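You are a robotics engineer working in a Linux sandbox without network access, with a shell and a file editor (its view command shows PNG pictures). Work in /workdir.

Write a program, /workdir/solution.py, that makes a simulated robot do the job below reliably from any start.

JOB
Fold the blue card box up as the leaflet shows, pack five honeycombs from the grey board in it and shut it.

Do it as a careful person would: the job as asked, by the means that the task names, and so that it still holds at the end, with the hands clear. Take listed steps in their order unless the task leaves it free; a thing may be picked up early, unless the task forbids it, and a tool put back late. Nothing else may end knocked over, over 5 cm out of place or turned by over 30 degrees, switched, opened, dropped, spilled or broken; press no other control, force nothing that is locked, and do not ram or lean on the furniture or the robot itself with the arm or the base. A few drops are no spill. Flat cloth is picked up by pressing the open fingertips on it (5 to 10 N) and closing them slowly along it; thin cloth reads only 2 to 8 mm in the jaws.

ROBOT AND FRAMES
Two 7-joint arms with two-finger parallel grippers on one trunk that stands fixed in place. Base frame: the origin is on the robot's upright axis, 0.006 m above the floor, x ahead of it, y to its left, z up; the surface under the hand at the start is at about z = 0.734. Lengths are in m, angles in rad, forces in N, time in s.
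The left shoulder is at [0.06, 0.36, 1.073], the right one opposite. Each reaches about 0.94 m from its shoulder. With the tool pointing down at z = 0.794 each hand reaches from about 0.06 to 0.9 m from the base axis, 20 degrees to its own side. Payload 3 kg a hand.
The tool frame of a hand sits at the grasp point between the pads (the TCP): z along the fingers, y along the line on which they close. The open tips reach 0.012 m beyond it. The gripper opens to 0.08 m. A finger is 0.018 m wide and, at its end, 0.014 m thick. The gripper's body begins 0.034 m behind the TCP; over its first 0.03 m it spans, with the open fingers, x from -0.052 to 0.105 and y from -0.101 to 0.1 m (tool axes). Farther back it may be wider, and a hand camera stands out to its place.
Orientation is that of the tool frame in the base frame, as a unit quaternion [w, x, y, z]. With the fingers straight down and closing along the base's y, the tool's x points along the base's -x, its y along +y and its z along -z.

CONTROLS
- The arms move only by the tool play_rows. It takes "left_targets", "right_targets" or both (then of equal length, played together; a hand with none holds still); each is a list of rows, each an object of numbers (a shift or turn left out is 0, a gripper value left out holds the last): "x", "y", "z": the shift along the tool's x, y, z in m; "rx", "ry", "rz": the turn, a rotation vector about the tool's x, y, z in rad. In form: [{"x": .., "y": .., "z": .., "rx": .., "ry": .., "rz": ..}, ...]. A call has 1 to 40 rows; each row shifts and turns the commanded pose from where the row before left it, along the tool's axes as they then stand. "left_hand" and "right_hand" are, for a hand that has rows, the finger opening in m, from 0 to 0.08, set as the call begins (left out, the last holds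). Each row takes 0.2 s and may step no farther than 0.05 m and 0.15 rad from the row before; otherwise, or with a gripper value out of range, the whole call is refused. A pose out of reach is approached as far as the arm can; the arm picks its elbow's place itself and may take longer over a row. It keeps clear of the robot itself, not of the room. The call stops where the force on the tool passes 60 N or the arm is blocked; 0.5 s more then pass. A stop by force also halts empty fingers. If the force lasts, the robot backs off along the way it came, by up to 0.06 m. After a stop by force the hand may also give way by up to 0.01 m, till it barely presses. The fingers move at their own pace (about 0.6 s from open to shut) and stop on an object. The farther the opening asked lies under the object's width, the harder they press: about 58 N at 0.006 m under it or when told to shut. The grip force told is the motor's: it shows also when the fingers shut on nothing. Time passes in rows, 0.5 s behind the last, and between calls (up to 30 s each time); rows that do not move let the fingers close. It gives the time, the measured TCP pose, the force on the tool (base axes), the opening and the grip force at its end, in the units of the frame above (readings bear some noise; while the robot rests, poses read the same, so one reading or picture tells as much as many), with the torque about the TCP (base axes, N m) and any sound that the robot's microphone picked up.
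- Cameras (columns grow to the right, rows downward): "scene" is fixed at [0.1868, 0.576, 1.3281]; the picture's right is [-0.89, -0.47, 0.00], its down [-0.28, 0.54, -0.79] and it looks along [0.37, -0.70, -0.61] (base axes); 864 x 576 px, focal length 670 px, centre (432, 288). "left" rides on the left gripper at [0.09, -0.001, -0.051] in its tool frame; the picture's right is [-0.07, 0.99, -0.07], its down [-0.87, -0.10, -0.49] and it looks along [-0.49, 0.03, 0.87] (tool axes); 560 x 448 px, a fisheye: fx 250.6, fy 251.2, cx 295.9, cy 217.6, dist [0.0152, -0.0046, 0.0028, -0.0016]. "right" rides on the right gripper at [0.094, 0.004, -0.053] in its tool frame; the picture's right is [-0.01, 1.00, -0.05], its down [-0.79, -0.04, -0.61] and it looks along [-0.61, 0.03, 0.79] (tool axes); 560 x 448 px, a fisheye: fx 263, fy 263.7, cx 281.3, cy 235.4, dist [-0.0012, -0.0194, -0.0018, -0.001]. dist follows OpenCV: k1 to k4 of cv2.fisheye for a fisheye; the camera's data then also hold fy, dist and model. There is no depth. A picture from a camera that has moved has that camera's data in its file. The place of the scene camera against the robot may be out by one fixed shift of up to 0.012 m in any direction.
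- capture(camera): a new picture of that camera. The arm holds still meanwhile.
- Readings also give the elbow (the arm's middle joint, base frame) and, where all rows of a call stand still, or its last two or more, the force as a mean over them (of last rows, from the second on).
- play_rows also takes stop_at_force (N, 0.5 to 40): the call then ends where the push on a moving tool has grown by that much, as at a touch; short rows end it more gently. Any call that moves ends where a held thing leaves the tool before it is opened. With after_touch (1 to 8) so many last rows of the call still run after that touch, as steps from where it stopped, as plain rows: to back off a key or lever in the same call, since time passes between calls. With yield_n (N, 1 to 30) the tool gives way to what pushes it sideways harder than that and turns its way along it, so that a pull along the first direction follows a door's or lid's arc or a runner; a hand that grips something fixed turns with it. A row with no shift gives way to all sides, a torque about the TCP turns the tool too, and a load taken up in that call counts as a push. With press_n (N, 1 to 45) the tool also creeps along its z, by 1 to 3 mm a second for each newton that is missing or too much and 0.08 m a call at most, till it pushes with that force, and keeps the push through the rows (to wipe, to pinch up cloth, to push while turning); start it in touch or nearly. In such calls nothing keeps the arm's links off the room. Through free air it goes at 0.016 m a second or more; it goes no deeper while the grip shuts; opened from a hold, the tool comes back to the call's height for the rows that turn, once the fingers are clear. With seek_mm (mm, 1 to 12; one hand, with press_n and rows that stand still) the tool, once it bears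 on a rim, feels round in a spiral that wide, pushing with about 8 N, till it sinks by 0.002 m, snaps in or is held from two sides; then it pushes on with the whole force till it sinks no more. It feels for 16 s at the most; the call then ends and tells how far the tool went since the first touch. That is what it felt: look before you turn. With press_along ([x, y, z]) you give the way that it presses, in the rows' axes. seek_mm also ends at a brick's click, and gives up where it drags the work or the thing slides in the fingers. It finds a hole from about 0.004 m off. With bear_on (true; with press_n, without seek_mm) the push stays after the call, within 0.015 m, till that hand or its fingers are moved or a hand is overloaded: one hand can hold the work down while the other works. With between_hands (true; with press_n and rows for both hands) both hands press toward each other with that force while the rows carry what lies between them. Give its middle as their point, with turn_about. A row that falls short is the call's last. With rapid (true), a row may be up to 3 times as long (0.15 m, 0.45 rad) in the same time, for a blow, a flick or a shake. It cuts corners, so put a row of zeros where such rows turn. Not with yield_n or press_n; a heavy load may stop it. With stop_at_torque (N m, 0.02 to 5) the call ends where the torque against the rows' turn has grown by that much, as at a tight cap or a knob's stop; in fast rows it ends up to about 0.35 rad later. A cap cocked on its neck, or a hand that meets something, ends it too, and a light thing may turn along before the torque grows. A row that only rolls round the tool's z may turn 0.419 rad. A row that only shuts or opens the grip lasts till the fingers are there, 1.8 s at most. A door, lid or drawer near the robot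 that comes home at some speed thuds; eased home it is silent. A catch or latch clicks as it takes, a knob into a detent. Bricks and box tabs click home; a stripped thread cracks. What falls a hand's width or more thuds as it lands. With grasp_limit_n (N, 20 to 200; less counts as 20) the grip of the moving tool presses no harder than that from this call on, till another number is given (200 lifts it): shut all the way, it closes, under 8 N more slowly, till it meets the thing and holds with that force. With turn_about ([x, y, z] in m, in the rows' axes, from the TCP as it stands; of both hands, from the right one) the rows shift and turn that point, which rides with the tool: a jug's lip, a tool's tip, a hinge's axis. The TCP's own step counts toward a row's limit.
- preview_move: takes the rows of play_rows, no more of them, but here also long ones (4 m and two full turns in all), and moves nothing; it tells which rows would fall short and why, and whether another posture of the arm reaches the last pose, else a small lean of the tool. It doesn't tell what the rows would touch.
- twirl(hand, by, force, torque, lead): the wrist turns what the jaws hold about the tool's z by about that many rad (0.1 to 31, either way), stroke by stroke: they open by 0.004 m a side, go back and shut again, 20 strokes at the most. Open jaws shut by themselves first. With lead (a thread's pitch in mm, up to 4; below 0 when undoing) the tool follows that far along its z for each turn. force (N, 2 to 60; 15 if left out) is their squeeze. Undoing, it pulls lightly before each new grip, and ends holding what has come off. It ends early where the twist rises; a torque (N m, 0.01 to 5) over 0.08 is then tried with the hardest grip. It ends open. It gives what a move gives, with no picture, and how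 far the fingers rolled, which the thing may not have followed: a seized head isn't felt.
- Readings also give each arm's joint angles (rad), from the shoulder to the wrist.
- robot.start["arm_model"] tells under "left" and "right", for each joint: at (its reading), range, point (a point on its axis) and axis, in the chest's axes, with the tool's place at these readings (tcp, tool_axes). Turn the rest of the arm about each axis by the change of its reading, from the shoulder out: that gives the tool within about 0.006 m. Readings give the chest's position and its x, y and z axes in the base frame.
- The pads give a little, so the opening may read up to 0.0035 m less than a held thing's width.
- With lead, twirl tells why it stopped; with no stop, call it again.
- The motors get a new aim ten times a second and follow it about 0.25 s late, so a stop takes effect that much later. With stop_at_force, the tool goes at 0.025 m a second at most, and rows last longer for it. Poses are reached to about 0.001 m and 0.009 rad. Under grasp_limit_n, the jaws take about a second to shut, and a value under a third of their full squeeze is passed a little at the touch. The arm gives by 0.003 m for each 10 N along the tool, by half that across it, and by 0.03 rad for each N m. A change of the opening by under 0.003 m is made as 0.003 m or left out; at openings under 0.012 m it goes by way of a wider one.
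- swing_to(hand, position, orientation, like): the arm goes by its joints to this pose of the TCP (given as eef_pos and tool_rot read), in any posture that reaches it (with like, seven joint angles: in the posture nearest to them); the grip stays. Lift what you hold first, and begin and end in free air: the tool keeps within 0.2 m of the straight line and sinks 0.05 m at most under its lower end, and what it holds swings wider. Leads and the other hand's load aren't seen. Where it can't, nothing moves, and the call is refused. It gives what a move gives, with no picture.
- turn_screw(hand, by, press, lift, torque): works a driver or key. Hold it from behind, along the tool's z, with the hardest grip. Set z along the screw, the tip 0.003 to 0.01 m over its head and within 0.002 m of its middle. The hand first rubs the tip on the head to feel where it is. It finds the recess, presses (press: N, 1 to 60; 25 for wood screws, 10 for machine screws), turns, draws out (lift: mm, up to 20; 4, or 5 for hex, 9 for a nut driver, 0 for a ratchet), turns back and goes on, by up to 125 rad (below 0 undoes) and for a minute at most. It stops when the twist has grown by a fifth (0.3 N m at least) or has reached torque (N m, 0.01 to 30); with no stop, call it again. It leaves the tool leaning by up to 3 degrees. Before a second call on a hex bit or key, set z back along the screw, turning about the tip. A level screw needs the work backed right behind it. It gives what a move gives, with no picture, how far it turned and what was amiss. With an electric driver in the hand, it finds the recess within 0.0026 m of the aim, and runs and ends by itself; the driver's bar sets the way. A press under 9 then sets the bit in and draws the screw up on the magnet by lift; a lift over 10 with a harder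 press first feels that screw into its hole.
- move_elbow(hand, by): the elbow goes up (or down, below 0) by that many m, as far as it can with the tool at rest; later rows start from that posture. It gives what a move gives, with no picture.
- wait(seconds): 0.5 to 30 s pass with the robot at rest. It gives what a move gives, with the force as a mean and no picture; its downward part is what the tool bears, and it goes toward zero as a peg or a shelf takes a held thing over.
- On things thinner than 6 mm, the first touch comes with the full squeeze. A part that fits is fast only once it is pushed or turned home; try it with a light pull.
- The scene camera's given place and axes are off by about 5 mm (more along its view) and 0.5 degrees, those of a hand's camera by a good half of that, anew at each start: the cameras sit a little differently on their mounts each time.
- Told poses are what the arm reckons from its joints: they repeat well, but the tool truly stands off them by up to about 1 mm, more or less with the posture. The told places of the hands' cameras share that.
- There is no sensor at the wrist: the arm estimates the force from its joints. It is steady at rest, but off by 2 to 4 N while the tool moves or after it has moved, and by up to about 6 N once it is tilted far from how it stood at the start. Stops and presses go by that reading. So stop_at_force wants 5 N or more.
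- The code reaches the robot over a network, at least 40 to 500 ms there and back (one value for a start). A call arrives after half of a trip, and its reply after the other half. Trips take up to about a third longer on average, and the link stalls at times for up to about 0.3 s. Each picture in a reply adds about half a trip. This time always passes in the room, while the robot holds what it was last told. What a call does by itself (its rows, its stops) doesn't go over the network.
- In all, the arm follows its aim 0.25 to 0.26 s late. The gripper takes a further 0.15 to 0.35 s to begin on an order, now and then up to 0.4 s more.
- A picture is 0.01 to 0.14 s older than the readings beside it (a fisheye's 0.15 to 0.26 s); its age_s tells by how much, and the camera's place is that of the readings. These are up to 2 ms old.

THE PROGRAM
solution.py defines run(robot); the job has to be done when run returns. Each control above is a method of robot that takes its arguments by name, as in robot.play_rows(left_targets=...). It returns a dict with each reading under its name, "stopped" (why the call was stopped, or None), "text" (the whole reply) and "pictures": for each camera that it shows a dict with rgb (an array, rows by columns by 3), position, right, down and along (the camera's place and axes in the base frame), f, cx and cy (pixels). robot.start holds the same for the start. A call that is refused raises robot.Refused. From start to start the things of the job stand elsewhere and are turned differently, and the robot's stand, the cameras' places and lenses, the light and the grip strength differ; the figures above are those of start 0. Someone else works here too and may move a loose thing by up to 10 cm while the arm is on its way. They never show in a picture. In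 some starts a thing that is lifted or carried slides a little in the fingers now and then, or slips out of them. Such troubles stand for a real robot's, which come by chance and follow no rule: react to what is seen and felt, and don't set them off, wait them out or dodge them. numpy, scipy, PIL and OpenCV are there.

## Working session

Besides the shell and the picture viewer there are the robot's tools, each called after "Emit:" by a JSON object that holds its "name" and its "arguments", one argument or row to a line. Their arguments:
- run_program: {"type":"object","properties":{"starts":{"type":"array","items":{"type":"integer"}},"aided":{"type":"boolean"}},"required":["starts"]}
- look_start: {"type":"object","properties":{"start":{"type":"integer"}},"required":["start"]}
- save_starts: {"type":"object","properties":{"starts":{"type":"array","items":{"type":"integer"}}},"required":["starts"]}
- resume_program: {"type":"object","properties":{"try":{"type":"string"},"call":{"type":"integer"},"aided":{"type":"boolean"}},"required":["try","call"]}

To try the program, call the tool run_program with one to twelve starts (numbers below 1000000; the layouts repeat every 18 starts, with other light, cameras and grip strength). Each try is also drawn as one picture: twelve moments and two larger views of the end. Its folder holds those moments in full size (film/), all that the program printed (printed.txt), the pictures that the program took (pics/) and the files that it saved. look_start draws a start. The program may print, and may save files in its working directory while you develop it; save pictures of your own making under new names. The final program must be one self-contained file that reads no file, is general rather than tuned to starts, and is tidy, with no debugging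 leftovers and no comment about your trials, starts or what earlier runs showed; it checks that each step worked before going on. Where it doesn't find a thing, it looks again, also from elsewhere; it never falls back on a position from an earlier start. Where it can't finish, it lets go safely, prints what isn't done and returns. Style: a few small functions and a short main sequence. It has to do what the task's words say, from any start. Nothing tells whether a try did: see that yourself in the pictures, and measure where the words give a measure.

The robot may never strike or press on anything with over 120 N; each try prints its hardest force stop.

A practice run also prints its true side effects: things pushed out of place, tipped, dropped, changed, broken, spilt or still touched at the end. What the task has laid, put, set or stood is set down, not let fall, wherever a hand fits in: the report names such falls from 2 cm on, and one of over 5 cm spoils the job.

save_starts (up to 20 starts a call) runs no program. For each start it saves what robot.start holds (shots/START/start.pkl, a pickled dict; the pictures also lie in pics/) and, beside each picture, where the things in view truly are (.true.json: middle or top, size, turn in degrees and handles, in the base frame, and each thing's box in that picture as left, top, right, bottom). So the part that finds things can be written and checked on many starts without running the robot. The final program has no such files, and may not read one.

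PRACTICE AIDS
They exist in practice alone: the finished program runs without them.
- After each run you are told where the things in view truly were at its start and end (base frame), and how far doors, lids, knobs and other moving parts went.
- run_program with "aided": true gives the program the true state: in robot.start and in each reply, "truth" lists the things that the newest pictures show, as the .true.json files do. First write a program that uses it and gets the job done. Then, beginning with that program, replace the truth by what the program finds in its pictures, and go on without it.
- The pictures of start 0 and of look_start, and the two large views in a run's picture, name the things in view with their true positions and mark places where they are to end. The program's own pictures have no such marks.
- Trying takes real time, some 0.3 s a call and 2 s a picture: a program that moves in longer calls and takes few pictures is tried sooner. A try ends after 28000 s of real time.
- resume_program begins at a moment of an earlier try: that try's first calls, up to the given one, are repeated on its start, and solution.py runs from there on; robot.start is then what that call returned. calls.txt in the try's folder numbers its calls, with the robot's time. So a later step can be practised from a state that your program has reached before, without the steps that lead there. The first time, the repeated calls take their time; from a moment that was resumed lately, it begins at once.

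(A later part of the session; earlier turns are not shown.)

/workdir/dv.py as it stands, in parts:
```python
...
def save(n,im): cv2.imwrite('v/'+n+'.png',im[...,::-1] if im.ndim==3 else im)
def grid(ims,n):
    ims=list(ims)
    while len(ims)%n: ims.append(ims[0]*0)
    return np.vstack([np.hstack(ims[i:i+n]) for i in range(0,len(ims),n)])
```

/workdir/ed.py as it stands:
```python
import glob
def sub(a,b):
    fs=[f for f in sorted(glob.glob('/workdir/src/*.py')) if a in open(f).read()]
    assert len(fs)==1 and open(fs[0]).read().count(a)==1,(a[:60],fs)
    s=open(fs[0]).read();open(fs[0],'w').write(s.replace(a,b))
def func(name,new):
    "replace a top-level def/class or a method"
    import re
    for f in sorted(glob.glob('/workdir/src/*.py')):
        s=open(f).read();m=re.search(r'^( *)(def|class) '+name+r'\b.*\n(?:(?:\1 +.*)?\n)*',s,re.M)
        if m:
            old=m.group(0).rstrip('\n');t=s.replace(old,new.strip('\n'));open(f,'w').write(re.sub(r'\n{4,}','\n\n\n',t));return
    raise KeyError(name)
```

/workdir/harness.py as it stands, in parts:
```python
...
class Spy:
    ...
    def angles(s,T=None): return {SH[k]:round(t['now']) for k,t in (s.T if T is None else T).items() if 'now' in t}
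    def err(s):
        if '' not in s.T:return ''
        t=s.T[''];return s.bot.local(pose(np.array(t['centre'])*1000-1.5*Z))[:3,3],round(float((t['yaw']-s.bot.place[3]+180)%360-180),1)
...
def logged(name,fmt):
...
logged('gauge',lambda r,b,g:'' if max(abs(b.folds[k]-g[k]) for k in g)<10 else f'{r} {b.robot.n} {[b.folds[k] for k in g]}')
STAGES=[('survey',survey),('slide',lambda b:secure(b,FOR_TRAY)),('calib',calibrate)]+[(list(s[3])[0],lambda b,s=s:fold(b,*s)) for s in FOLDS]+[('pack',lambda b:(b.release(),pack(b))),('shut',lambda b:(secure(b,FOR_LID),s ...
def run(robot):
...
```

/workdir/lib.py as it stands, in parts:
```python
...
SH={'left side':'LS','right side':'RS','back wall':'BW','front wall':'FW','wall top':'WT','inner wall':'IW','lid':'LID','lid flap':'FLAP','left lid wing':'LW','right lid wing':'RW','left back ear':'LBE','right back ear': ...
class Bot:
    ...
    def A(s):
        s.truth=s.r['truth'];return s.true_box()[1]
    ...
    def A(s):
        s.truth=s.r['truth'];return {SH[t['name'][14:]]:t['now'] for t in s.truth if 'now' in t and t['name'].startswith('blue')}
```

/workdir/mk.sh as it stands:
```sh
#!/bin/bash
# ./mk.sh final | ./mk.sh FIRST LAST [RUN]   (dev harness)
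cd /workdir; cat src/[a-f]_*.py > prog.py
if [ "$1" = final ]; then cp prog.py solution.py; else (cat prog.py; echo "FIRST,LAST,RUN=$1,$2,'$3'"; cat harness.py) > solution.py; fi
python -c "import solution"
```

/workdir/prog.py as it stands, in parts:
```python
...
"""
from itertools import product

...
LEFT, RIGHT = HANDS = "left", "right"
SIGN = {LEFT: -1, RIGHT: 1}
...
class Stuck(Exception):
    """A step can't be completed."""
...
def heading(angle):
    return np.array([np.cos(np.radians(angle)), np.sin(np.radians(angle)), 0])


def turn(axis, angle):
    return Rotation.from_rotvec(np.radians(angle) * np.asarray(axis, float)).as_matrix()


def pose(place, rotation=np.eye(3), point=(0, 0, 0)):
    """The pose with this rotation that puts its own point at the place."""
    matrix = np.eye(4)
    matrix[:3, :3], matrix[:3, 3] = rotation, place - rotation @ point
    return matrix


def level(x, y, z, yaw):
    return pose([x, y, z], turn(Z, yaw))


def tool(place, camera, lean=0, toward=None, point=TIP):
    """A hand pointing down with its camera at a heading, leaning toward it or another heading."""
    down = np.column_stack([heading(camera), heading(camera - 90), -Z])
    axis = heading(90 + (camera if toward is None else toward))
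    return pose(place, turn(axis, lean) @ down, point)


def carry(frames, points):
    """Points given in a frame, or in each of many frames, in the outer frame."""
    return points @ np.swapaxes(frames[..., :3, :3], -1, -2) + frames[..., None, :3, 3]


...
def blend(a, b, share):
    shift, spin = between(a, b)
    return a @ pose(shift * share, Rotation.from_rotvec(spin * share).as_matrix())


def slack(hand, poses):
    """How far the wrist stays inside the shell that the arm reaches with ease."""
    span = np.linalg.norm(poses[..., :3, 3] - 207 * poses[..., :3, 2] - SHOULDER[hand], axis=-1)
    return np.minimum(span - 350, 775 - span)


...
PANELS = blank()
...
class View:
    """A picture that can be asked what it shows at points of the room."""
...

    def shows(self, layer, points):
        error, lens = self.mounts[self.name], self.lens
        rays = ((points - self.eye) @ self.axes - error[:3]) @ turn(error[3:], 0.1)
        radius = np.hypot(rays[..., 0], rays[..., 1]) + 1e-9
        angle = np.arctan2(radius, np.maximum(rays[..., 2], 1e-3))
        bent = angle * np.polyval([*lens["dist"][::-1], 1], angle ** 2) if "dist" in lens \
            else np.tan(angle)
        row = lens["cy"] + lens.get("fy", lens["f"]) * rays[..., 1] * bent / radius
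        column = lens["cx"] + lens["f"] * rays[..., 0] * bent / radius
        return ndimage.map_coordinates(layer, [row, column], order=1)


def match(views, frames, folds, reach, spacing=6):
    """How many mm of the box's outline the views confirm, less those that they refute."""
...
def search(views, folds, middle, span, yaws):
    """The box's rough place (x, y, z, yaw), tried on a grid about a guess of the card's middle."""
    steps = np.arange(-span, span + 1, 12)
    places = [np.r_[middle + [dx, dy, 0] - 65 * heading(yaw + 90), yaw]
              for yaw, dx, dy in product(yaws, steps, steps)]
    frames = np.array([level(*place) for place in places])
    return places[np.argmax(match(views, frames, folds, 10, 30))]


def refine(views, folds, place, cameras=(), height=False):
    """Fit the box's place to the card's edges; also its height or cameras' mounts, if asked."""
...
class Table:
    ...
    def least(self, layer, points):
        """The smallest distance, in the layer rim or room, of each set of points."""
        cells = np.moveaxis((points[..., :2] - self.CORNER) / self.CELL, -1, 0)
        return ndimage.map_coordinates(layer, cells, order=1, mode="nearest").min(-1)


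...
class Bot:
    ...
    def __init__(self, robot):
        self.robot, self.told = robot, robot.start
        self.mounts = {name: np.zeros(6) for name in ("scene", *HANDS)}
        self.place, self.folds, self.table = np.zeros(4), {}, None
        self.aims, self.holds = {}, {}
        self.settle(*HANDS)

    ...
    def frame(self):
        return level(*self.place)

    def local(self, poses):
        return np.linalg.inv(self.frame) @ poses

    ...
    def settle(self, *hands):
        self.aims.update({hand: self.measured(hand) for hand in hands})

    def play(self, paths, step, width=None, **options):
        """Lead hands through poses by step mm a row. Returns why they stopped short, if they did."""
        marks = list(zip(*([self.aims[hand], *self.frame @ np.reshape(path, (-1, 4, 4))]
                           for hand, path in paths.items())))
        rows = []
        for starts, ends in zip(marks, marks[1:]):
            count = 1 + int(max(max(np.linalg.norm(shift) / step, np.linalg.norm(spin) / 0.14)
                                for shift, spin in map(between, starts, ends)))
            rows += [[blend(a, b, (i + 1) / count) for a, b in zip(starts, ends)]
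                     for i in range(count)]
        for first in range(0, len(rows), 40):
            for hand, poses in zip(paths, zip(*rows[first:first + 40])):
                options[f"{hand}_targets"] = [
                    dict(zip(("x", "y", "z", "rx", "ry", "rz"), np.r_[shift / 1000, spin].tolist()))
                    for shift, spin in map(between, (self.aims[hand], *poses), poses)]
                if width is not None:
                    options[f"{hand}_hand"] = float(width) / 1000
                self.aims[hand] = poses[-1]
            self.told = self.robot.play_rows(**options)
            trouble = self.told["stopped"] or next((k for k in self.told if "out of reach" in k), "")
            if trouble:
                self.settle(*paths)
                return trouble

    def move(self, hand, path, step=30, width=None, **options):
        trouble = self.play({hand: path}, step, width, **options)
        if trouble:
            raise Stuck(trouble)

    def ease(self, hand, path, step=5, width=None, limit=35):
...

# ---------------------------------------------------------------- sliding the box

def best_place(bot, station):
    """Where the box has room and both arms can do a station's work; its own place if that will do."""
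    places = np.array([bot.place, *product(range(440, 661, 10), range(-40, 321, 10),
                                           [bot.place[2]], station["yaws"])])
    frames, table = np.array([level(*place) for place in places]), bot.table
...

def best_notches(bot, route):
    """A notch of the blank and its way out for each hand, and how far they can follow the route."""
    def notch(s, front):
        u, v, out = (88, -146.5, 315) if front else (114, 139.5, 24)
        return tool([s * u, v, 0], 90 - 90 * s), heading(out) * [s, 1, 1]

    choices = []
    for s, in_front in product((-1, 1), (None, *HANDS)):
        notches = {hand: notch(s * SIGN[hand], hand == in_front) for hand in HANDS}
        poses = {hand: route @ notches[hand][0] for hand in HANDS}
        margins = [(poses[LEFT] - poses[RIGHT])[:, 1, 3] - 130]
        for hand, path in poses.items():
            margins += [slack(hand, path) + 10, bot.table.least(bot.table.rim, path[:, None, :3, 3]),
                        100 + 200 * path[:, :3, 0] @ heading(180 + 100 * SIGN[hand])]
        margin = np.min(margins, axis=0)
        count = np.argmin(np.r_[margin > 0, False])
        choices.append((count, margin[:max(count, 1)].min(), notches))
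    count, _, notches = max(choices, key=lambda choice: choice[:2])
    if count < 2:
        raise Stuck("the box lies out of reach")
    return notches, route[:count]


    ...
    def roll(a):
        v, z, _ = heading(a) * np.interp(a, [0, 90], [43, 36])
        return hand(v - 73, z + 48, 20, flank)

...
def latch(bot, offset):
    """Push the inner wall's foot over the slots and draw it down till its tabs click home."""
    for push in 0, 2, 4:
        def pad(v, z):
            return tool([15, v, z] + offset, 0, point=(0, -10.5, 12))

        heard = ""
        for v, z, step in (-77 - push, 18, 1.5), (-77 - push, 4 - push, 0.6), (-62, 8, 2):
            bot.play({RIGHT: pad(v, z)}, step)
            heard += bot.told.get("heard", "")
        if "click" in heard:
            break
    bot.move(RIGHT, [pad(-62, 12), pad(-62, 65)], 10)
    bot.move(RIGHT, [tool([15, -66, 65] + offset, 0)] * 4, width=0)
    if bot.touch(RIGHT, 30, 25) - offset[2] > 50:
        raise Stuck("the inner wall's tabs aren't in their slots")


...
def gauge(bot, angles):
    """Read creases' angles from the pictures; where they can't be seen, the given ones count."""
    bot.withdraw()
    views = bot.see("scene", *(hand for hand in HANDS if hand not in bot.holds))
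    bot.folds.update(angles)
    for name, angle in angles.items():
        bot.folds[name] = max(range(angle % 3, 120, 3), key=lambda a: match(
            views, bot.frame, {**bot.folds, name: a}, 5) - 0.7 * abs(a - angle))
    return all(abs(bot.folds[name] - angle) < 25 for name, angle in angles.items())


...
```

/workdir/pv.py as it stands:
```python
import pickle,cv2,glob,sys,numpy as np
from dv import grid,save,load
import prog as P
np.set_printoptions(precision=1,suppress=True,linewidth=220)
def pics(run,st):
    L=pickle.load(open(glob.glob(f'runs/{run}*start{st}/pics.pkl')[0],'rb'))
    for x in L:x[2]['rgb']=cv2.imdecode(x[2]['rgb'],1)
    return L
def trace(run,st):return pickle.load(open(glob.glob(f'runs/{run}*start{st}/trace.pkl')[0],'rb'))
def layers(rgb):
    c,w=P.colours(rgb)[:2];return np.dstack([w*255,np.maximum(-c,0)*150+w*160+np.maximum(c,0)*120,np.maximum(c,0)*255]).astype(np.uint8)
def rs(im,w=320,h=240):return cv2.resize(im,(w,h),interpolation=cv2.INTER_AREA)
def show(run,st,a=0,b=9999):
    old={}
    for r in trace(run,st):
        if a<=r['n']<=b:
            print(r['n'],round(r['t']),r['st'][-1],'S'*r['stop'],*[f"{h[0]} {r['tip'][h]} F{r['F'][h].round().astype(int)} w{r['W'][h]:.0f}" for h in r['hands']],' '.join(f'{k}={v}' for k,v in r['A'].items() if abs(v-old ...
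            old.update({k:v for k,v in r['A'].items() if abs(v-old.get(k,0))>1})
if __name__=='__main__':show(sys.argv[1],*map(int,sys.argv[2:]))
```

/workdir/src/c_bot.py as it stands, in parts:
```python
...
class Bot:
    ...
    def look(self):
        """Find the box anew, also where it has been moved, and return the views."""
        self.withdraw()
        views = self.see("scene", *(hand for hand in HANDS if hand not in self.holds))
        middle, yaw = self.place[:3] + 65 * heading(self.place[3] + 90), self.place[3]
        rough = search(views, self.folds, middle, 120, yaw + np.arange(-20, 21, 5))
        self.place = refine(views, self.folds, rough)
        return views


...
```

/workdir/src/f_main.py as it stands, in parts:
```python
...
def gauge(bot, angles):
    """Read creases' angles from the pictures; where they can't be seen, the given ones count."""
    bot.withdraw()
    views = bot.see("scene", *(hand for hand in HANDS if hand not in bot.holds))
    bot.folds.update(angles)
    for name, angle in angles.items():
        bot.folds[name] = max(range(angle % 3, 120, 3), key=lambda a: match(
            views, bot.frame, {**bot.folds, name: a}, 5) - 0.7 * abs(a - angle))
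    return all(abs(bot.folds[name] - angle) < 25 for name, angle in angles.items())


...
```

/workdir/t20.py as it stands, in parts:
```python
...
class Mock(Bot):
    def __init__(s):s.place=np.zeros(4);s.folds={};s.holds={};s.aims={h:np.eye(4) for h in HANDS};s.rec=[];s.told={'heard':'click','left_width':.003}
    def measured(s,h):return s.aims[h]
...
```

```bash
cd /workdir && python - <<'E'
from ed import *
func('edges','''
def outlines(folds, spacing=6):
    """For each panel, points along its edge and their outward normals, with creases at these angles."""
    frames = {None: np.eye(4)}
    for name, (parent, crease, away, outline) in PANELS.items():
        hinge, bend = np.r_[crease, 1.5], turn(heading(away - 90), folds.get(name, 0))
        frames[name] = frame = frames[parent] @ pose(hinge, bend, hinge)
        face = 2.3 if frame[2, 2] > 0.99 else 0
        corners, marks = carry(frame, np.insert(np.array(outline, float), 2, face, axis=1)), []
        for corner, side in zip(corners, np.roll(corners, -1, 0) - corners):
            length = np.linalg.norm(side)
            count, normal = round(length / spacing), np.cross(side, frame[:3, 2]) / length
            marks += [(corner + side * (i + 0.5) / count, normal) for i in range(count)]
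        yield np.array(marks)


def edges(folds, spacing=6):
    return np.vstack(list(outlines(folds, spacing))).swapaxes(0, 1)
''')
sub('''    def shows(self, layer, points):
        error''','''    def pixels(self, points):
        error''')
sub('''        return ndimage.map_coordinates(layer, [row, column], order=1)
''','''        return np.array([row, column])

    def shows(self, layer, points):
        return ndimage.map_coordinates(layer, self.pixels(points), order=1)

    def covers(self, frame, folds):
        """The pixels of card, less those of table, that a box in this state would cover."""
        shadow = np.zeros(self.card.shape, np.uint8)
        for marks in outlines(folds):
            cv2.fillPoly(shadow, [np.int32(self.pixels(carry(frame, marks[:, 0]))[::-1].T.copy())], 1)
        return self.card[shadow > 0].sum()
''')
sub('''key=lambda a: match(
            views, bot.frame, {**bot.folds, name: a}, 5) - 0.7 * abs(a - angle))''','''key=lambda a: sum(
            view.covers(bot.frame, {**bot.folds, name: a}) for view in views) - 8 * abs(a - angle))''')
func('best_notches','''
def best_notches(bot, route):
    """A notch of the blank and its way out for each hand, and how far they can follow the route."""
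    choices, table = [], bot.table
    for s, (one, other) in product((-1, 1), ((0, 1), (1, 0), (1, 1), (0, 2), (2, 0))):
        notches, margins = {}, []
        for hand, side, (u, v, out) in (LEFT, -s, NOTCHES[one]), (RIGHT, s, NOTCHES[other]):
            notches[hand] = tool([side * u, v, 0], 90 - 90 * side), heading(out) * [side, 1, 1]
            path = route @ notches[hand][0]
            tips, cameras = path[:, None, :3, 3], path[:, :3, 0]
            margins += [slack(hand, path) + 10, 100 + 200 * cameras @ heading(180 + 100 * SIGN[hand]),
                        4 * table.least(table.rim, tips), 4 * (table.least(table.room, tips) - 35)]
        across = route @ (notches[LEFT][0] - notches[RIGHT][0])[:, 3]
        margin = np.min(margins + [across[:, 1] - 130], axis=0)
        count = np.argmin(np.r_[margin > 0, False])
        choices.append((count, margin[:max(count, 1)].min(), notches))
    count, _, notches = max(choices, key=lambda choice: choice[:2])
    if count < 2:
        raise Stuck("the box lies out of reach")
    return notches, route[:count]
''')
sub('''sliding the box

''','''sliding the box

NOTCHES = (88, -146.5, 315), (114, 139.5, 24), (82, 272, 45)  # u, v and the heading out


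''')
func('play','''
    def play(self, paths, step, width=None, **options):
        """Lead hands through poses by step mm a row. Returns why they stopped short, if they did."""
        marks = list(zip(*([self.aims[hand], *self.frame @ np.reshape(path, (-1, 4, 4))]
                           for hand, path in paths.items())))
        rows = []
        for starts, ends in zip(marks, marks[1:]):
            count = 1 + int(max(max(np.linalg.norm(shift) / step, np.linalg.norm(spin) / 0.14)
                                for shift, spin in map(between, starts, ends)))
            rows += [[blend(a, b, (i + 1) / count) for a, b in zip(starts, ends)]
                     for i in range(count)]
        for first in range(0, len(rows), 40):
            orders = {f"{hand}_hand": float(width) / 1000 for hand in paths if width is not None}
            for hand, poses in zip(paths, zip(*rows[first:first + 40])):
                orders[f"{hand}_targets"] = [
                    dict(zip(("x", "y", "z", "rx", "ry", "rz"), np.r_[shift / 1000, spin].tolist()))
                    for shift, spin in map(between, (self.aims[hand], *poses), poses)]
                self.aims[hand] = poses[-1]
            self.told = self.robot.play_rows(**orders, **options)
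            self.heard += self.told.get("heard", "")
            trouble = self.told["stopped"] or next((k for k in self.told if "out of reach" in k), "")
            if trouble:
                self.settle(*paths)
                slipped = re.search(r"row (\\d+).*held thing left", trouble)
                if not slipped:
                    return trouble
                rest = self.local(np.swapaxes(rows[first + int(slipped[1]) - 1:], 0, 1))
                return self.play(dict(zip(paths, rest)), step, width, **options)
''')
sub("from itertools import product","import re\nfrom itertools import product")
sub("self.aims, self.holds = {}, {}",'self.aims, self.holds, self.heard = {}, {}, ""')
sub('''        heard = ""
''','');sub('''            heard += bot.told.get("heard", "")
''','');sub('if "click" in heard:','if bot.heard.count("click") > 1:')
s=open('harness.py').read()
s=s.replace("STAGES=[","logged('secure',lambda r,b,*a:'' if np.abs(b.robot.err()[0][:2]).max()<2.2 else f'{b.robot.n} {b.robot.err()[0]} {b.robot.err()[1]}')\nSTAGES=[")
open('harness.py','w').write(s)
E
./mk.sh 0 15; cat > t24.py <<'E'
from pv import *
from prog import *
from lib import SH
for run,st in ('048',3),('048',6),('048',8),('049',3),('049',8),('047',13):
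    L=pics(run,st);print(run,st,end=': ')
    for i,x in enumerate(L[:-1]):
        if x[1]!='scene':continue
        V=[View(y[1],y[2],y[5]) for y in L[i:i+2]];A={SH[k]:t['now'] for k,t in x[6].items() if 'now' in t}
        N={'right side':'RS','left side':'LS','left back ear':'LBE','right back ear':'RBE','left front ear':'LFE','right front ear':'RFE','front':'FW','top':'WT','inner':'IW','flap':'FLAP','back':'BW','lid':'LID'}
        F={k:int(A.get(v,0)) for k,v in N.items()}
        if i:
          for k in F:
            if F[k]-old[k]>12:
                f=lambda a:sum(v.covers(level(*x[3]),{**F,k:a}) for v in V)
                b=max(range(0,120,3),key=lambda a:f(a)-8*abs(a-F[k]));print(N[k],F[k],b,int(f(F[k])-f(0))//100,end=' | ')
        old=F
    print()
E
python t24.py;  python t21.py 0 | sed 's/) \[.*//; s/m\[[^]]*\]//' 
```

```text
048 3: RS 83 96 50 | LS 85 111 51 | LBE 75 75 -1 | RBE 78 78 8 | LFE 74 75 10 | RFE 75 75 5 | RS 89 93 38 | LFE 89 90 14 | RFE 89 90 10 | FW 89 87 56 | WT 87 87 0 | IW 91 90 0 | FLAP 36 45 9 | 
048 6: RS 82 117 47 | LS 83 84 63 | LBE 78 78 -1 | RBE 75 75 11 | LFE 75 75 12 | RFE 74 105 6 | RS 89 117 37 | LFE 89 90 15 | RFE 89 90 6 | FW 89 99 55 | WT 89 90 2 | IW 89 90 0 | FLAP 33 39 6 | 
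048 8: RS 85 96 65 | LS 87 81 67 | LBE 75 75 -1 | RBE 76 75 11 | LFE 77 78 1 | RFE 75 75 3 | RS 89 114 11 | RFE 89 90 0 | FW 88 84 8 | WT 76 75 -1 | IW 92 93 10 | 
049 3: RS 85 93 47 | LS 86 90 53 | LBE 88 87 -1 | RBE 89 90 6 | LFE 75 75 10 | RFE 76 78 5 | LFE 90 90 6 | RFE 90 90 0 | FW 90 108 8 | WT 74 90 10 | IW 93 93 37 | 
049 8: RS 85 96 65 | 
047 13: RS 84 96 71 | LS 82 84 60 | LBE 77 78 -1 | RBE 78 78 14 | LFE 77 78 11 | RFE 78 78 4 | LFE 105 105 4 | RFE 107 108 0 | FW 92 105 4 | WT 63 87 39 | IW 13 24 23 | Traceback (most recent call last):
  File "/workdir/t21.py", line 13, in <module>
    g=best_place(b,st);m=np.min(list(margins(steps,[(g[0],g[1],g[3])]).values()),0)[0];o.append(f'{g[[0,1,3]].astype(int)} m{m.astype(int)}')
                                     ~~~~~~~^^^^^^^^^^^^^^^^^^^^^^^^^^
  File "/workdir/t20.py", line 18, in margins
    b=Mock();act[0](b,*act[1:]);M[list(ang)[0]]=ana.margin(FR,b.rec[0][0],[T for h,T in b.rec],hold[1])
             ~~~~~~^^^^^^^^^^^^
  File "/workdir/prog.py", line 644, in fold_front
    latch(bot, offset)
    ~~~~~^^^^^^^^^^^^^
  File "/workdir/prog.py", line 655, in latch
    if bot.heard.count("click") > 1:
       ^^^^^^^^^
AttributeError: 'Mock' object has no attribute 'heard'
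```

```bash
cd /workdir && sed -i "s/s.rec=\[\];/s.rec=[];s.heard='clickclick';/" t20.py; python t21.py 0 | sed 's/) \[.*//; s/m\[[^]]*\]//; s/room//g; s/rim//g'; python - <<'E'
from pv import *
I=[]
for run,st,n in ('048',6,89),('049',8,65),('048',3,239):
    L=[x for x in pics(run,st) if x[0] in (n,n+1)];I+=[x[2]['rgb'] for x in L]
save('b',grid([rs(x,266,200) for x in I]+[rs(layers(x),266,200) for x in I],6))
E
```

```text
0 [540 130 -40]  (41  22  7 [178 105  52]
1 [540 130 -40]  (41  34  -22 [151  57  10]
2 [550 140 -40]  (21  27  17 [155  -8 104]) (41  37  9 [165  99 104]
3 [550 260 -40]  (24  0  -66 [118  91   9]) (28  25  73 [178  33  97]) STUCK [490 180 -15] m[  5 -12  68] (41  18  93 ) 2
4 [540 130 -40]  (29  88  -11 [138  82   5]) (41  164  15 [253 145  90]
5 [590 180 -40]  (41  0  -11 [178  75 112]
6 [540 130 -40]  STUCK [530  80 -10] m[15 20 61] (41  0  -203 ) 1
7 [540 130 -40]  (41  29  -4 [154  83 102]
8 [570 130 -40]  (41  30  -22 [178   0  93]
9 [510 240 -45]  (41  33  21 [173 132 119]
10 [540 130 -40]  (41  51  -8 [253 146 120]
11 [540 130 -40]  (41  30  5 [178  66 102]
12 [540 130 -40]  (26  39  8 [122  -9 122]) (41  74  4 [178 146 102]
13 [540 130 -40]  (20  18  19 [209 -11 115]) (41  95  14 [178  91 102]
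14 [530 130 -40]  (41  20  59 [178  70 101]
15 [510 220 -40]  (38  25  12 [178  31  97]) (37  25  17 [178  82 112]) (37  28  14 [178  82 114]) (37  29  14 [178  82 115]) (37  29  14 [178  82 115]) (37  29  14 [178  82 115]
16 [540 130 -40]  (41  18  65 [158  91  95]
17 [540 130 -40]  (41  36  28 [150  80  99]
```

View /workdir/v/b.png

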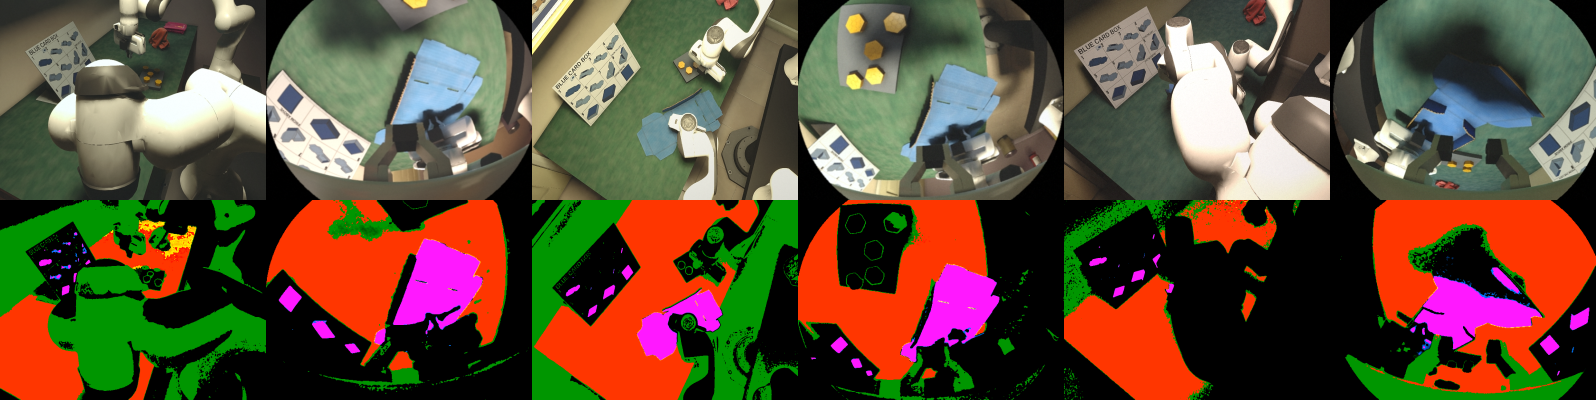

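```bash
cd /workdir && python - <<'E'
from ed import *
sub("range(angle % 3, 120, 3)","range(angle % 3, max(angle, 60) + 1, 3)")
sub("all(abs(bot.folds[name] - angle) < 25 for","all(bot.folds[name] > angle - 25 for")
sub('''    return places[np.argmax(match(views, frames, folds, 10, 30))]''','''    return places[np.argmax(match(views, frames, folds, 10, 20))]''')
sub('''        self.place = refine(views, self.folds, rough)
''','''        here, there = (refine(views, self.folds, place) for place in (self.place, rough))
        gain = np.diff(match(views, np.array([level(*here), level(*there)]), self.folds, 6))[0]
        self.place = there if gain > 200 else here
''')
func('best_notches','''
def best_notches(bot, route):
    """A notch of the blank and its way out for each hand, and how far they can follow the route."""
    choices, table = [], bot.table
    for s, (one, other) in product((-1, 1), ((0, 1), (1, 0), (1, 1), (0, 2), (2, 0))):
        notches, margins, worth = {}, [], 0.5 if 2 in (one, other) else 1
        for hand, side, (u, v, out) in (LEFT, -s, NOTCHES[one]), (RIGHT, s, NOTCHES[other]):
            notches[hand] = tool([side * u, v, 0], 90 - 90 * side), heading(out) * [side, 1, 1]
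            path = route @ notches[hand][0]
            margins += [slack(hand, path) + 10, 4 * table.least(table.rim, path[:, None, :3, 3]),
                        100 + 200 * path[:, :3, 0] @ heading(180 + 100 * SIGN[hand])]
            worth *= 1 if table.least(table.room, path[:1, :3, 3]) > 35 else 0.1
        across = route @ (notches[LEFT][0] - notches[RIGHT][0])[:, 3]
        margin = np.min(margins + [across[:, 1] - 130], axis=0)
        count = np.argmin(np.r_[margin > 0, False])
        if count > 1:
            choices.append((count * worth, margin[:count].min(), notches, route[:count]))
    if not choices:
        raise Stuck("the box lies out of reach")
    return max(choices, key=lambda choice: choice[:2])[2:]
''')
E
sed -i 's/c,w=P.colours(rgb)\[:2\]/c,_,w=P.colours(rgb)/' pv.py; ./mk.sh 0 15
```

```text
(no output)
```

Emit:
{"name": "run_program", "arguments": {
  "starts": [3,8,13],
  "aided": true
}}

```text
start 3: the program ran to its end; ended at 203 s after 92 calls; force stops 1, the hardest at 94 N; side effects: cake box is still touched; picture: runs/050_start3/film.png
truly, at the start (base frame, m): blue card box middle [0.395, 0.293, 0.738], turned 9.0 degrees; honeycomb middle [0.647, -0.04, 0.765], turned -89.0 degrees; blue card box inside top [0.395, 0.294, 0.74], turned 9.0 degrees; honeycomb middle [0.628, 0.027, 0.765], turned -176.0 degrees; honeycomb middle [0.478, 0.017, 0.765], turned -140.0 degrees; honeycomb middle [0.5, -0.035, 0.765], turned -83.0 degrees; honeycomb middle [0.567, -0.013, 0.765], turned 64.0 degrees; blue card box right side middle [0.498, 0.31, 0.738], turned to 0.0 degrees (shut 90.0, open 0.0); blue card box right back ear middle [0.481, 0.407, 0.738], turned to 0.0 degrees (shut 90.0, open 0.0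); blue card box right front ear middle [0.514, 0.209, 0.738], turned to -0.0 degrees (shut 90.0, open 0.0); blue card box right lid wing middle [0.456, 0.501, 0.738], turned to 0.0 degrees (shut 90.0, open 0.0); blue card box back wall middle [0.379, 0.391, 0.738], turned to -0.0 degrees (shut 90.0, open 0.0); box leaflet middle [0.893, 0.417, 0.869], turned -86.0 degrees; blue card box front wall middle [0.411, 0.195, 0.738], turned to -0.0 degrees (shut 90.0, open 0.0); blue card box wall top middle [0.415, 0.169, 0.738], turned to -0.0 degrees (shut 90.0, open 0.0); blue card box inner wall middle [0.419, 0.144, 0.738], turned to 0.0 degrees (shut 90.0, open 0.0)
truly, at the end (base frame, m): blue card box middle [0.507, 0.28, 0.738], turned -45.0 degrees; blue card box inside top [0.508, 0.281, 0.74], turned -45.0 degrees; honeycomb middle [0.478, 0.017, 0.765], turned -140.0 degrees; honeycomb middle [0.567, -0.013, 0.765], turned 64.0 degrees; blue card box right side middle [0.569, 0.218, 0.76], turned to 75.3 degrees (shut 90.0, open 0.0); blue card box right front ear middle [0.501, 0.143, 0.759], turned to -9.9 degrees (shut 90.0, open 0.0); blue card box front wall middle [0.437, 0.209, 0.738], turned to 0.2 degrees (shut 90.0, open 0.0); blue card box wall top middle [0.418, 0.191, 0.738], turned to -0.0 degrees (shut 90.0, open 0.0); blue card box inner wall middle [0.4, 0.173, 0.739], turned to 0.0 degrees (shut 90.0, open 0.0); blue card box right back ear middle [0.641, 0.285, 0.759], turned to -9.9 degrees (shut 90.0, open 0.0); blue card box back wall middle [0.576, 0.35, 0.738], turned to 0.0 degrees (shut 90.0, open 0.0); blue card box left side middle [0.433, 0.353, 0.738], turned to 0.1 degrees (shut 90.0, open 0.0); blue card box left front ear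 middle [0.361, 0.281, 0.738], turned to 0.1 degrees (shut 90.0, open 0.0); blue card box left back ear middle [0.502, 0.423, 0.738], turned to 0.0 degrees (shut 90.0, open 0.0); blue card box left lid wing middle [0.578, 0.485, 0.738], turned to 0.0 degrees (shut 90.0, open 0.0); grey board middle [0.562, 0.003, 0.747], turned 94.0 degrees
truly, parts that move: blue card box right side turns from 90 (shut) to 0 (open) degrees: 0 at the start, 0 to 144.8 on the way, 75.3 at the end; blue card box right back ear turns from 90 (shut) to 0 (open) degrees: 0 at the start, -24.3 to 0.1 on the way, -9.9 at the end; blue card box right front ear turns from 90 (shut) to 0 (open) degrees: -0 at the start, -24.3 to -0 on the way, -9.9 at the end; blue card box right lid wing turns from 90 (shut) to 0 (open) degrees: 0 at the start, 0 to 0 on the way, 0 at the end; blue card box back wall turns from 90 (shut) to 0 (open) degrees: -0 at the start, -0 to -0 on the way, 0 at the end; blue card box front wall turns from 90 (shut) to 0 (open) degrees: -0 at the start, -0 to 0.2 on the way, 0.2 at the end; blue card box wall top turns from 90 (shut) to 0 (open) degrees: -0 at the start, -0 to -0 on the way, -0 at the end; blue card box inner wall turns from 90 (shut) to 0 (open) degrees: 0 at the start, 0 to 0 on the way, 0 at the end
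FAILED Stuck('stopped in row 5

start 8: the program ran to its end; ended at 446 s after 167 calls; force stops 0; side effects: cake box is still touched; cake box inner is still touched; cake box left side is still touched; picture: runs/050_start8/film.png
truly, at the start (base frame, m): blue card box middle [0.67, 0.211, 0.746], turned -18.0 degrees; honeycomb middle [0.703, -0.108, 0.771], turned 71.0 degrees; blue card box inside top [0.671, 0.212, 0.747], turned -18.0 degrees; honeycomb middle [0.628, -0.212, 0.771], turned 5.0 degrees; honeycomb middle [0.622, -0.143, 0.771], turned -43.0 degrees; honeycomb middle [0.65, -0.095, 0.771], turned 71.0 degrees; honeycomb middle [0.562, -0.17, 0.771], turned -12.0 degrees; blue card box left side middle [0.571, 0.242, 0.746], turned to 0.0 degrees (shut 90.0, open 0.0); blue card box front wall middle [0.64, 0.116, 0.746], turned to -0.0 degrees (shut 90.0, open 0.0); blue card box left front ear middle [0.54, 0.145, 0.746], turned to -0.0 degrees (shut 90.0, open 0.0); blue card box wall top middle [0.632, 0.091, 0.746], turned to -0.0 degrees (shut 90.0, open 0.0); blue card box inner wall middle [0.624, 0.067, 0.746], turned to 0.0 degrees (shut 90.0, open 0.0); blue card box left back ear middle [0.601, 0.336, 0.746], turned to 0.0 degrees (shut 90.0, open 0.0); blue card box back wall middle [0.7, 0.305, 0.746], turned to -0.0 degrees (shut 90.0, open 0.0); blue card box right side middle [0.769, 0.179, 0.746], turned to 0.0 degrees (shut 90.0, open 0.0); blue card box right front ear middle [0.738, 0.082, 0.746], turned to -0.0 degrees (shut 90.0, open 0.0)
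truly, at the end (base frame, m): blue card box middle [0.551, 0.13, 0.746], turned -43.0 degrees; honeycomb middle [0.703, -0.108, 0.771], turned 71.0 degrees; blue card box inside top [0.553, 0.131, 0.747], turned -43.0 degrees; honeycomb middle [0.628, -0.212, 0.771], turned 5.0 degrees; honeycomb middle [0.622, -0.143, 0.771], turned -43.0 degrees; honeycomb middle [0.65, -0.095, 0.771], turned 71.0 degrees; honeycomb middle [0.562, -0.17, 0.771], turned -12.0 degrees; blue card box left back ear middle [0.56, 0.224, 0.769], turned to 87.1 degrees (shut 90.0, open 0.0); blue card box inner wall middle [0.498, 0.072, 0.792], turned to 84.9 degrees (shut 90.0, open 0.0); blue card box right front ear middle [0.54, 0.038, 0.77], turned to 85.8 degrees (shut 90.0, open 0.0); blue card box wall top middle [0.483, 0.055, 0.787], turned to 34.1 degrees (shut 90.0, open 0.0); blue card box front wall middle [0.491, 0.064, 0.765], turned to 56.1 degrees (shut 90.0, open 0.0); blue card box left side middle [0.491, 0.186, 0.769], turned to 87.3 degrees (shut 90.0, open 0.0); blue card box back wall middle [0.619, 0.203, 0.746], turned to 0.0 degrees (shut 90.0, open 0.0); blue card box right side middle [0.612, 0.074, 0.769], turned to 87.3 degrees (shut 90.0, open 0.0); blue card box right back ear middle [0.643, 0.145, 0.769], turned to 90.3 degrees (shut 90.0, open 0.0)
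truly, parts that move: blue card box left side turns from 90 (shut) to 0 (open) degrees: 0 at the start, 0 to 148.6 on the way, 87.3 at the end; blue card box front wall turns from 90 (shut) to 0 (open) degrees: -0 at the start, -0 to 96.3 on the way, 56.1 at the end; blue card box left front ear turns from 90 (shut) to 0 (open) degrees: -0 at the start, -36.6 to 133.5 on the way, 85.8 at the end; blue card box wall top turns from 90 (shut) to 0 (open) degrees: -0 at the start, -0 to 65 on the way, 34.1 at the end; blue card box inner wall turns from 90 (shut) to 0 (open) degrees: 0 at the start, 0 to 121.6 on the way, 84.9 at the end; blue card box left back ear turns from 90 (shut) to 0 (open) degrees: 0 at the start, -36.5 to 150.1 on the way, 87.1 at the end; blue card box back wall turns from 90 (shut) to 0 (open) degrees: -0 at the start, -0 to -0 on the way, 0 at the end; blue card box right side turns from 90 (shut) to 0 (open) degrees: 0 at the start, 0 to 145.7 on the way, 87.3 at the end
FAILED Stuck("the inner wall's

start 13: the program ran to its end; ended at 453 s after 180 calls; force stops 0; side effects: cake box is still touched; cake box inner is still touched; picture: runs/050_start13/film.png
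truly, at the start (base frame, m): blue card box middle [0.506, -0.126, 0.743], turned -140.0 degrees; honeycomb middle [0.42, -0.413, 0.769], turned 78.0 degrees; blue card box inside top [0.507, -0.127, 0.745], turned -140.0 degrees; honeycomb middle [0.413, -0.332, 0.769], turned -133.0 degrees; honeycomb middle [0.372, -0.286, 0.769], turned 105.0 degrees; honeycomb middle [0.504, -0.358, 0.769], turned 15.0 degrees; honeycomb middle [0.331, -0.322, 0.769], turned -27.0 degrees; grey board middle [0.403, -0.346, 0.751], turned -127.0 degrees; blue card box left side middle [0.586, -0.059, 0.743], turned to 0.0 degrees (shut 90.0, open 0.0); blue card box left back ear middle [0.649, -0.135, 0.743], turned to 0.0 degrees (shut 90.0, open 0.0); blue card box left front ear middle [0.521, 0.019, 0.743], turned to -0.0 degrees (shut 90.0, open 0.0); blue card box back wall middle [0.569, -0.202, 0.743], turned to -0.0 degrees (shut 90.0, open 0.0); blue card box front wall middle [0.443, -0.049, 0.743], turned to -0.0 degrees (shut 90.0, open 0.0); blue card box right lid wing middle [0.558, -0.337, 0.743], turned to 0.0 degrees (shut 90.0, open 0.0); blue card box wall top middle [0.426, -0.029, 0.743], turned to -0.0 degrees (shut 90.0, open 0.0); blue card box left lid wing middle [0.703, -0.217, 0.743], turned to 0.0 degrees (shut 90.0, open 0.0)
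truly, at the end (base frame, m): blue card box middle [0.538, 0.125, 0.743], turned -46.0 degrees; honeycomb middle [0.42, -0.413, 0.769], turned 78.0 degrees; blue card box inside top [0.539, 0.126, 0.745], turned -46.0 degrees; honeycomb middle [0.413, -0.332, 0.769], turned -133.0 degrees; honeycomb middle [0.372, -0.286, 0.769], turned 105.0 degrees; honeycomb middle [0.504, -0.358, 0.769], turned 15.0 degrees; honeycomb middle [0.331, -0.322, 0.769], turned -27.0 degrees; blue card box left back ear middle [0.551, 0.218, 0.767], turned to 87.9 degrees (shut 90.0, open 0.0); blue card box inner wall middle [0.481, 0.069, 0.79], turned to 83.8 degrees (shut 90.0, open 0.0); blue card box right front ear middle [0.522, 0.033, 0.768], turned to 85.2 degrees (shut 90.0, open 0.0); blue card box wall top middle [0.465, 0.054, 0.784], turned to 34.2 degrees (shut 90.0, open 0.0); blue card box front wall middle [0.474, 0.062, 0.762], turned to 55.5 degrees (shut 90.0, open 0.0); blue card box left side middle [0.48, 0.184, 0.766], turned to 86.6 degrees (shut 90.0, open 0.0); blue card box back wall middle [0.609, 0.194, 0.744], turned to 0.1 degrees (shut 90.0, open 0.0); blue card box left front ear middle [0.446, 0.111, 0.768], turned to 85.2 degrees (shut 90.0, open 0.0); blue card box right side middle [0.596, 0.066, 0.766], turned to 86.6 degrees (shut 90.0, open 0.0)
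truly, parts that move: blue card box left side turns from 90 (shut) to 0 (open) degrees: 0 at the start, 0 to 145.1 on the way, 86.6 at the end; blue card box left back ear turns from 90 (shut) to 0 (open) degrees: 0 at the start, -25.1 to 150 on the way, 87.9 at the end; blue card box left front ear turns from 90 (shut) to 0 (open) degrees: -0 at the start, -25.2 to 131.5 on the way, 85.2 at the end; blue card box back wall turns from 90 (shut) to 0 (open) degrees: -0 at the start, -0 to 0.1 on the way, 0.1 at the end; blue card box front wall turns from 90 (shut) to 0 (open) degrees: -0 at the start, -0 to 95.4 on the way, 55.5 at the end; blue card box right lid wing turns from 90 (shut) to 0 (open) degrees: 0 at the start, 0 to 0 on the way, 0 at the end; blue card box wall top turns from 90 (shut) to 0 (open) degrees: -0 at the start, -0 to 66.5 on the way, 34.2 at the end; blue card box left lid wing turns from 90 (shut) to 0 (open) degrees: 0 at the start, 0 to 0 on the way, 0 at the end
FAILED Stuck("the inner wall's
```

```bash
cd /workdir; for d in runs/050*; do echo $d; cat $d/dev.txt; done
```

```text
runs/050_start13
0 survey call 10 t 18 err [-0.2  1.6 -2.9] 0.4  clr 196 hand palm 6
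   slide 20 to [539.   3. 743. -98.] err [-0.2 -0.2 -0.2] 0.7
   slide 33 to [540. 130. 742. -40.] err [ 2.8 -0.2  0.1] -1.0
   secure 38 [0.1 2.3 0.1] -0.3
1 slide call 38 t 95 err [0.1 2.3 0.1] -0.3  clr 171 wrist l6 30
2 calib call 59 t 129 err [ 0.2  0.5 -0. ] -0.2  clr 101 l7 hand 39
3 right side call 78 t 186 err [-2.2 -1.  -1. ] -0.2 RBE=-10 RS=85 RFE=-10 clr 51 hand hand 74
4 left side call 98 t 234 err [ 5.8  0.5 -1. ] -2.8 LS=85 LBE=-11 LFE=-11 clr 51 hand hand 94
5 left back ear call 123 t 311 err [-0.4 -0.3 -1. ] -0.2 LBE=88 RBE=86 RS=83 clr 16 hand hand 103
6 left front ear call 146 t 365 err [-1.  -0.1 -1. ] -0.2 LS=80 LFE=74 RS=78 RFE=78 clr 21 hand hand 136
  ! 160 fold_front:645 {'stopped': 'stopped in row 2 (right hand): the held thing left the tool; the commanded pose is now the measured one'}
  ! 162 fold_front:645 {'stopped': 'stopped in row 2 (right hand): the held thing left the tool; the commanded pose is now the measured one'}
  ! 164 latch:656 {'stopped': 'stopped in row 4 (right hand): the held thing left the tool; the commanded pose is now the measured one'}
  ! 174 latch:659 {'stopped': 'stopped in row 7 (right hand): the held thing left the tool; the commanded pose is now the measured one'}
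7 front call 177 t 452 err [-3.1 -3.  -1. ] -2.3 LS=87 LFE=85 FW=56 WT=34 RS=87 RFE=85 IW=84 clr 11 l7 hand 177
FAILED Stuck("the inner wall's tabs aren't in their slots") ['<lambda>:910', 'fold:846', 'fold_front:646', 'latch:662']
runs/050_start3
0 survey call 10 t 18 err [ 0.2  2.2 -2.4] -0.3  clr 273 hand hand 7
   slide 20 to [455. 285. 737. -19.] err [-2.4 -0.  -0.6] 0.2
   slide 33 to [510. 280. 737. -45.] err [-0.  -0.  -0.5] 0.0
1 slide call 38 t 96 err [-0.2  1.6 -0.5] -0.2  clr 135 wrist bump 19
2 calib call 59 t 128 err [-1.1  1.3 -0.7] -0.3  clr 88 hand hand 50
3 right side call 78 t 185 err [-2.6  0.1 -0.7] -0.2 RS=85 RBE=-10 RFE=-10 clr 53 hand hand 74
  ! 89 feel_edge:550 {'stopped': 'stopped in row 5 (right hand): the force on the tool passed its limit at 94 N (the readings are from after the stop); the commande'}
4 left side call 89 t 202 err [-1.4  0.2 -0.7] 0.3 RS=75 clr 200 wrist hand 81
FAILED Stuck('stopped in row 5 (right hand): the force on the tool passed its limi ['<lambda>:910', 'fold:846', 'fold_side:584', 'crease:573', 'feel_edge:550', 'move:343']
runs/050_start8
0 survey call 10 t 19 err [ 1.3  1.4 -3.5] -0.2  clr 273 hand hand 7
   slide 21 to [560. 130. 745. -40.] err [-0.5  2.2 -0.5] 0.0
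1 slide call 26 t 65 err [ 0.4  1.4 -0.5] -0.2  clr 178 hand hand 18
2 calib call 47 t 101 err [ 0.3  0.9 -0.7] -0.5  clr 106 hand hand 38
3 right side call 66 t 160 err [-1.3 -0.4 -0.7] -0.5 RS=86 RFE=-12 RBE=-12 clr 54 hand hand 62
4 left side call 86 t 212 err [ 2.   0.2 -0.7] -1.3 LS=88 LFE=-18 LBE=-18 RS=84 clr 53 hand hand 82
5 left back ear call 111 t 295 err [-0.2 -0.3 -0.7] 0.5 LS=86 LBE=88 RBE=90 clr 15 hand hand 101
6 left front ear call 134 t 352 err [-0.5  0.8 -0.7] -0.0 LS=81 LFE=76 RS=78 RFE=76 clr 21 hand hand 124
  ! 151 latch:656 {'stopped': 'stopped in row 9 (right hand): the held thing left the tool; the commanded pose is now the measured one'}
  ! 157 latch:656 {'stopped': 'stopped in row 4 (right hand): the held thing left the tool; the commanded pose is now the measured one'}
  ! 161 latch:659 {'stopped': 'stopped in row 7 (right hand): the held thing left the tool; the commanded pose is now the measured one'}
7 front call 164 t 444 err [-4.  -4.6 -0.7] -3.2 LS=87 FW=56 LFE=86 WT=34 IW=85 RS=87 RFE=86 clr 11 l7 hand 164
FAILED Stuck("the inner wall's tabs aren't in their slots") ['<lambda>:910', 'fold:846', 'fold_front:646', 'latch:662']
```

```bash
cd /workdir && python pv.py 050 3 78 89 | cut -c1-120; python pv.py 050 8 140 151 | cut -c1-140; echo; python pv.py 050 13 152 164| cut -c1-140; echo; python pv.py 049 3 152 161| cut -c1-140; python - <<'E'
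from pv import *
print([(x[0],x[4]) for x in pics('050',3)[-12::2]])
E
```

```text
81 189 release:383  l [-39.3  46.1   5.1] F[-3 -1  1] w38 RS=85 RBE=-10 e [-1.2  1.6 -0.7] 0.1
82 191 withdraw:394  l [-144.   141.4  190.1] F[-2  1  1] w38 RFE=-10 e [-1.2  1.6 -0.7] 0.1
83 194 hold:370  r [ 40.7 -43.4  62.8] F[ 2 -1 -1] w38  e [-1.2  1.6 -0.7] 0.1
84 196 hold:371  r [ 41.3 -43.   14.3] F[ 1 -2  5] w38  e [-1.2  1.6 -0.7] 0.1
85 197 touch:354 S r [ 41.7 -43.1  14.3] F[1 0 1] w38 RS=83 e [-1.2  1.6 -0.7] 0.1
86 199 hold:376  r [ 45.  -43.2  12.2] F[ 5  6 28] w39 RS=79 e [-1.2  1.6 -0.7] 0.1
89 202 feel_edge:550 S l [-145.4  109.4  157.8] F[-1 -1  0] w0 RS=75 e
140 365 feel_edge:555  r [  15.1 -199.9   -0.3] F[ -2 -11   3] w31 LBE=88 LS=81 RBE=90 LFE=76 RFE=76 e
141 369 fold_front:633  r [  15.5 -199.6   -0.4] F[  1 -12   3] w31  e
142 378 fold_front:634  r [ 13.5 -86.2  72. ] F[ 3 -5  2] w32 IW=10 WT=12 FW=94 LS=77 RFE=106 LFE=108 e
143 380 fold_front:634  r [ 13.3 -65.9  58.3] F[ 1 -5  3] w32 WT=42 IW=12 FW=96 RFE=121 LFE=124 e
144 382 fold_front:635 S r [ 13.5 -63.   52.2] F[ 0 -3  5] w32 WT=57 IW=9 LFE=118 RS=77 e
145 386 fold_front:639 S r [ 13.2 -63.1  47.5] F[ 1 -1  7] w33 WT=65 IW=19 FW=91 RFE=99 LS=84 LFE=102 RS=85 e
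146 392 fold_front:639  r [ 15.8 -61.5  14.8] F[-2  3  6] w33 IW=93 FW=88 WT=52 RFE=89 LFE=89 e
147 393 fold_front:643  r [ 17.5 -61.1  10.4] F[4 2 6] w33 LS=86 e
148 394 fold_front:645  r [ 17.6 -64.    9.6] F[3 3 6] w28 IW=103 WT=49 e
149 396 fold_front:645  r [ 16.2 -67.3   9.6] F[1 4 0] w23 IW=110 RS=87 e
150 399 latch:656  r [ 14.9 -82.4  15.8] F[-1 11 -5] w22 FW=91 IW=121 WT=58 LS=88 e [-2.4 -1.9 -0.7] -2.2
151 402 latch:656 S r [ 15.1 -81.8  15.3] F[ 1  5 -1] w21 IW=119 e [-3.1 -2.6 -0.7] -2.2

152 376 feel_edge:555  r [  16.4 -200.     0.2] F[  1 -10   4] w31 LBE=88 LS=80 RBE=86 RFE=77 LFE=74 e
153 381 fold_front:633  r [  15.6 -199.3    0. ] F[-1 -9  2] w32  e [-0.9  1.9 -1. ] 0.7
154 389 fold_front:634  r [ 13.7 -86.3  71.8] F[ 0 -3  2] w32 IW=10 WT=13 FW=93 RFE=105 LFE=107 e
155 391 fold_front:634  r [ 13.5 -65.6  57.8] F[ 0 -5  4] w32 WT=46 IW=12 FW=95 RFE=120 LS=77 LFE=118 e
156 393 fold_front:635 S r [ 13.5 -63.4  52.8] F[-2 -3  7] w32 WT=56 IW=10 RFE=116 LFE=116 RS=77 e
157 397 fold_front:639 S r [ 14.1 -63.8  48.1] F[ 0 -2  9] w32 WT=66 IW=19 FW=91 RFE=98 LS=85 LFE=101 RS=85 e [-0.9  1.9 -1. ] 0.7
158 402 fold_front:639  r [ 15.1 -61.4  14.4] F[0 3 4] w33 IW=91 FW=88 WT=55 RFE=89 LFE=89 e
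159 404 fold_front:643  r [ 16.7 -61.3  10.4] F[ 4 -1  7] w33  e
160 405 fold_front:645 S r [ 15.7 -65.5   9.2] F[-2  5  0] w27 IW=104 WT=52 RS=87 e [-1.6  1.3 -1. ] -0.3
161 406 fold_front:645  r [ 16.1 -65.5   9.4] F[-1  5 -2] w28  e [-2.3  0.6 -1. ] -0.3
162 408 fold_front:645 S r [ 15.4 -68.5   9.7] F[-1  4  0] w21 IW=110 LS=87 e [-2.3 -0.9 -1. ] -0.3
163 409 fold_front:645  r [ 15.4 -68.7  10.4] F[0 3 0] w21  e [-2.3 -0.9 -0. ] -0.3
164 410 latch:656 S r [ 14.5 -71.1  15.7] F[1 5 0] w21  e [-3.1 -1.5 -1. ] -1.3

152 365 feel_edge:533  r [  14.7 -199.8    0.5] F[  4 -11   4] w31 LBE=88 LS=79 RBE=90 RFE=76 LFE=76 e [-1.8  1.5 -0.6] -0.1
153 370 fold_front:611  r [  15.  -199.6    0.1] F[  4 -13   6] w31  e [-1.8  1.5 -0.6] -0.1
154 378 fold_front:612  r [ 12.9 -85.8  71.4] F[ 1 -3  2] w32 IW=10 WT=13 FW=94 RFE=107 LFE=109 e [-1.8  1.5 -0.6] -0.1
155 380 fold_front:612  r [ 12.4 -64.7  57.9] F[ 1 -3  2] w32 WT=43 IW=12 FW=97 RFE=125 LS=76 LFE=124 e [-1.8  1.5 -0.6] -0.1
156 382 fold_front:613 S r [ 12.5 -62.   53.3] F[ 0 -2  5] w33 WT=54 IW=10 RFE=118 LFE=118 e [-1.8  1.5 -0.6] 0.9
157 385 fold_front:617 S r [ 13.8 -62.6  48.2] F[ 1 -2  4] w33 WT=74 FW=90 RFE=91 LS=88 LFE=91 e [-1.8  1.5 -0.6] 0.9
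158 391 fold_front:617  r [ 15.9 -62.2  14.6] F[0 1 3] w33 IW=49 WT=98 LS=90 RS=90 e [-1.8  1.5 -0.6] -0.1
159 392 fold_front:621  r [ 18.5 -61.2  10.7] F[5 1 5] w33 IW=51 e [-1.8  1.5 -0.6] -0.1
160 394 fold_front:623  r [ 18.1 -63.3  10.5] F[5 3 3] w28 IW=57 WT=96 e [-1.8  1.5 -0.6] -0.1
161 395 fold_front:623 S r [ 18.4 -68.1  12.3] F[ 0 -3  1] w17 IW=92 WT=75 e [-1.8  1.5 -0.6] -0.1
[(62, {}), (68, {}), (78, {}), (80, {'right side': 85}), (88, {'right side': 85}), (91, {'right side': 85})]
```

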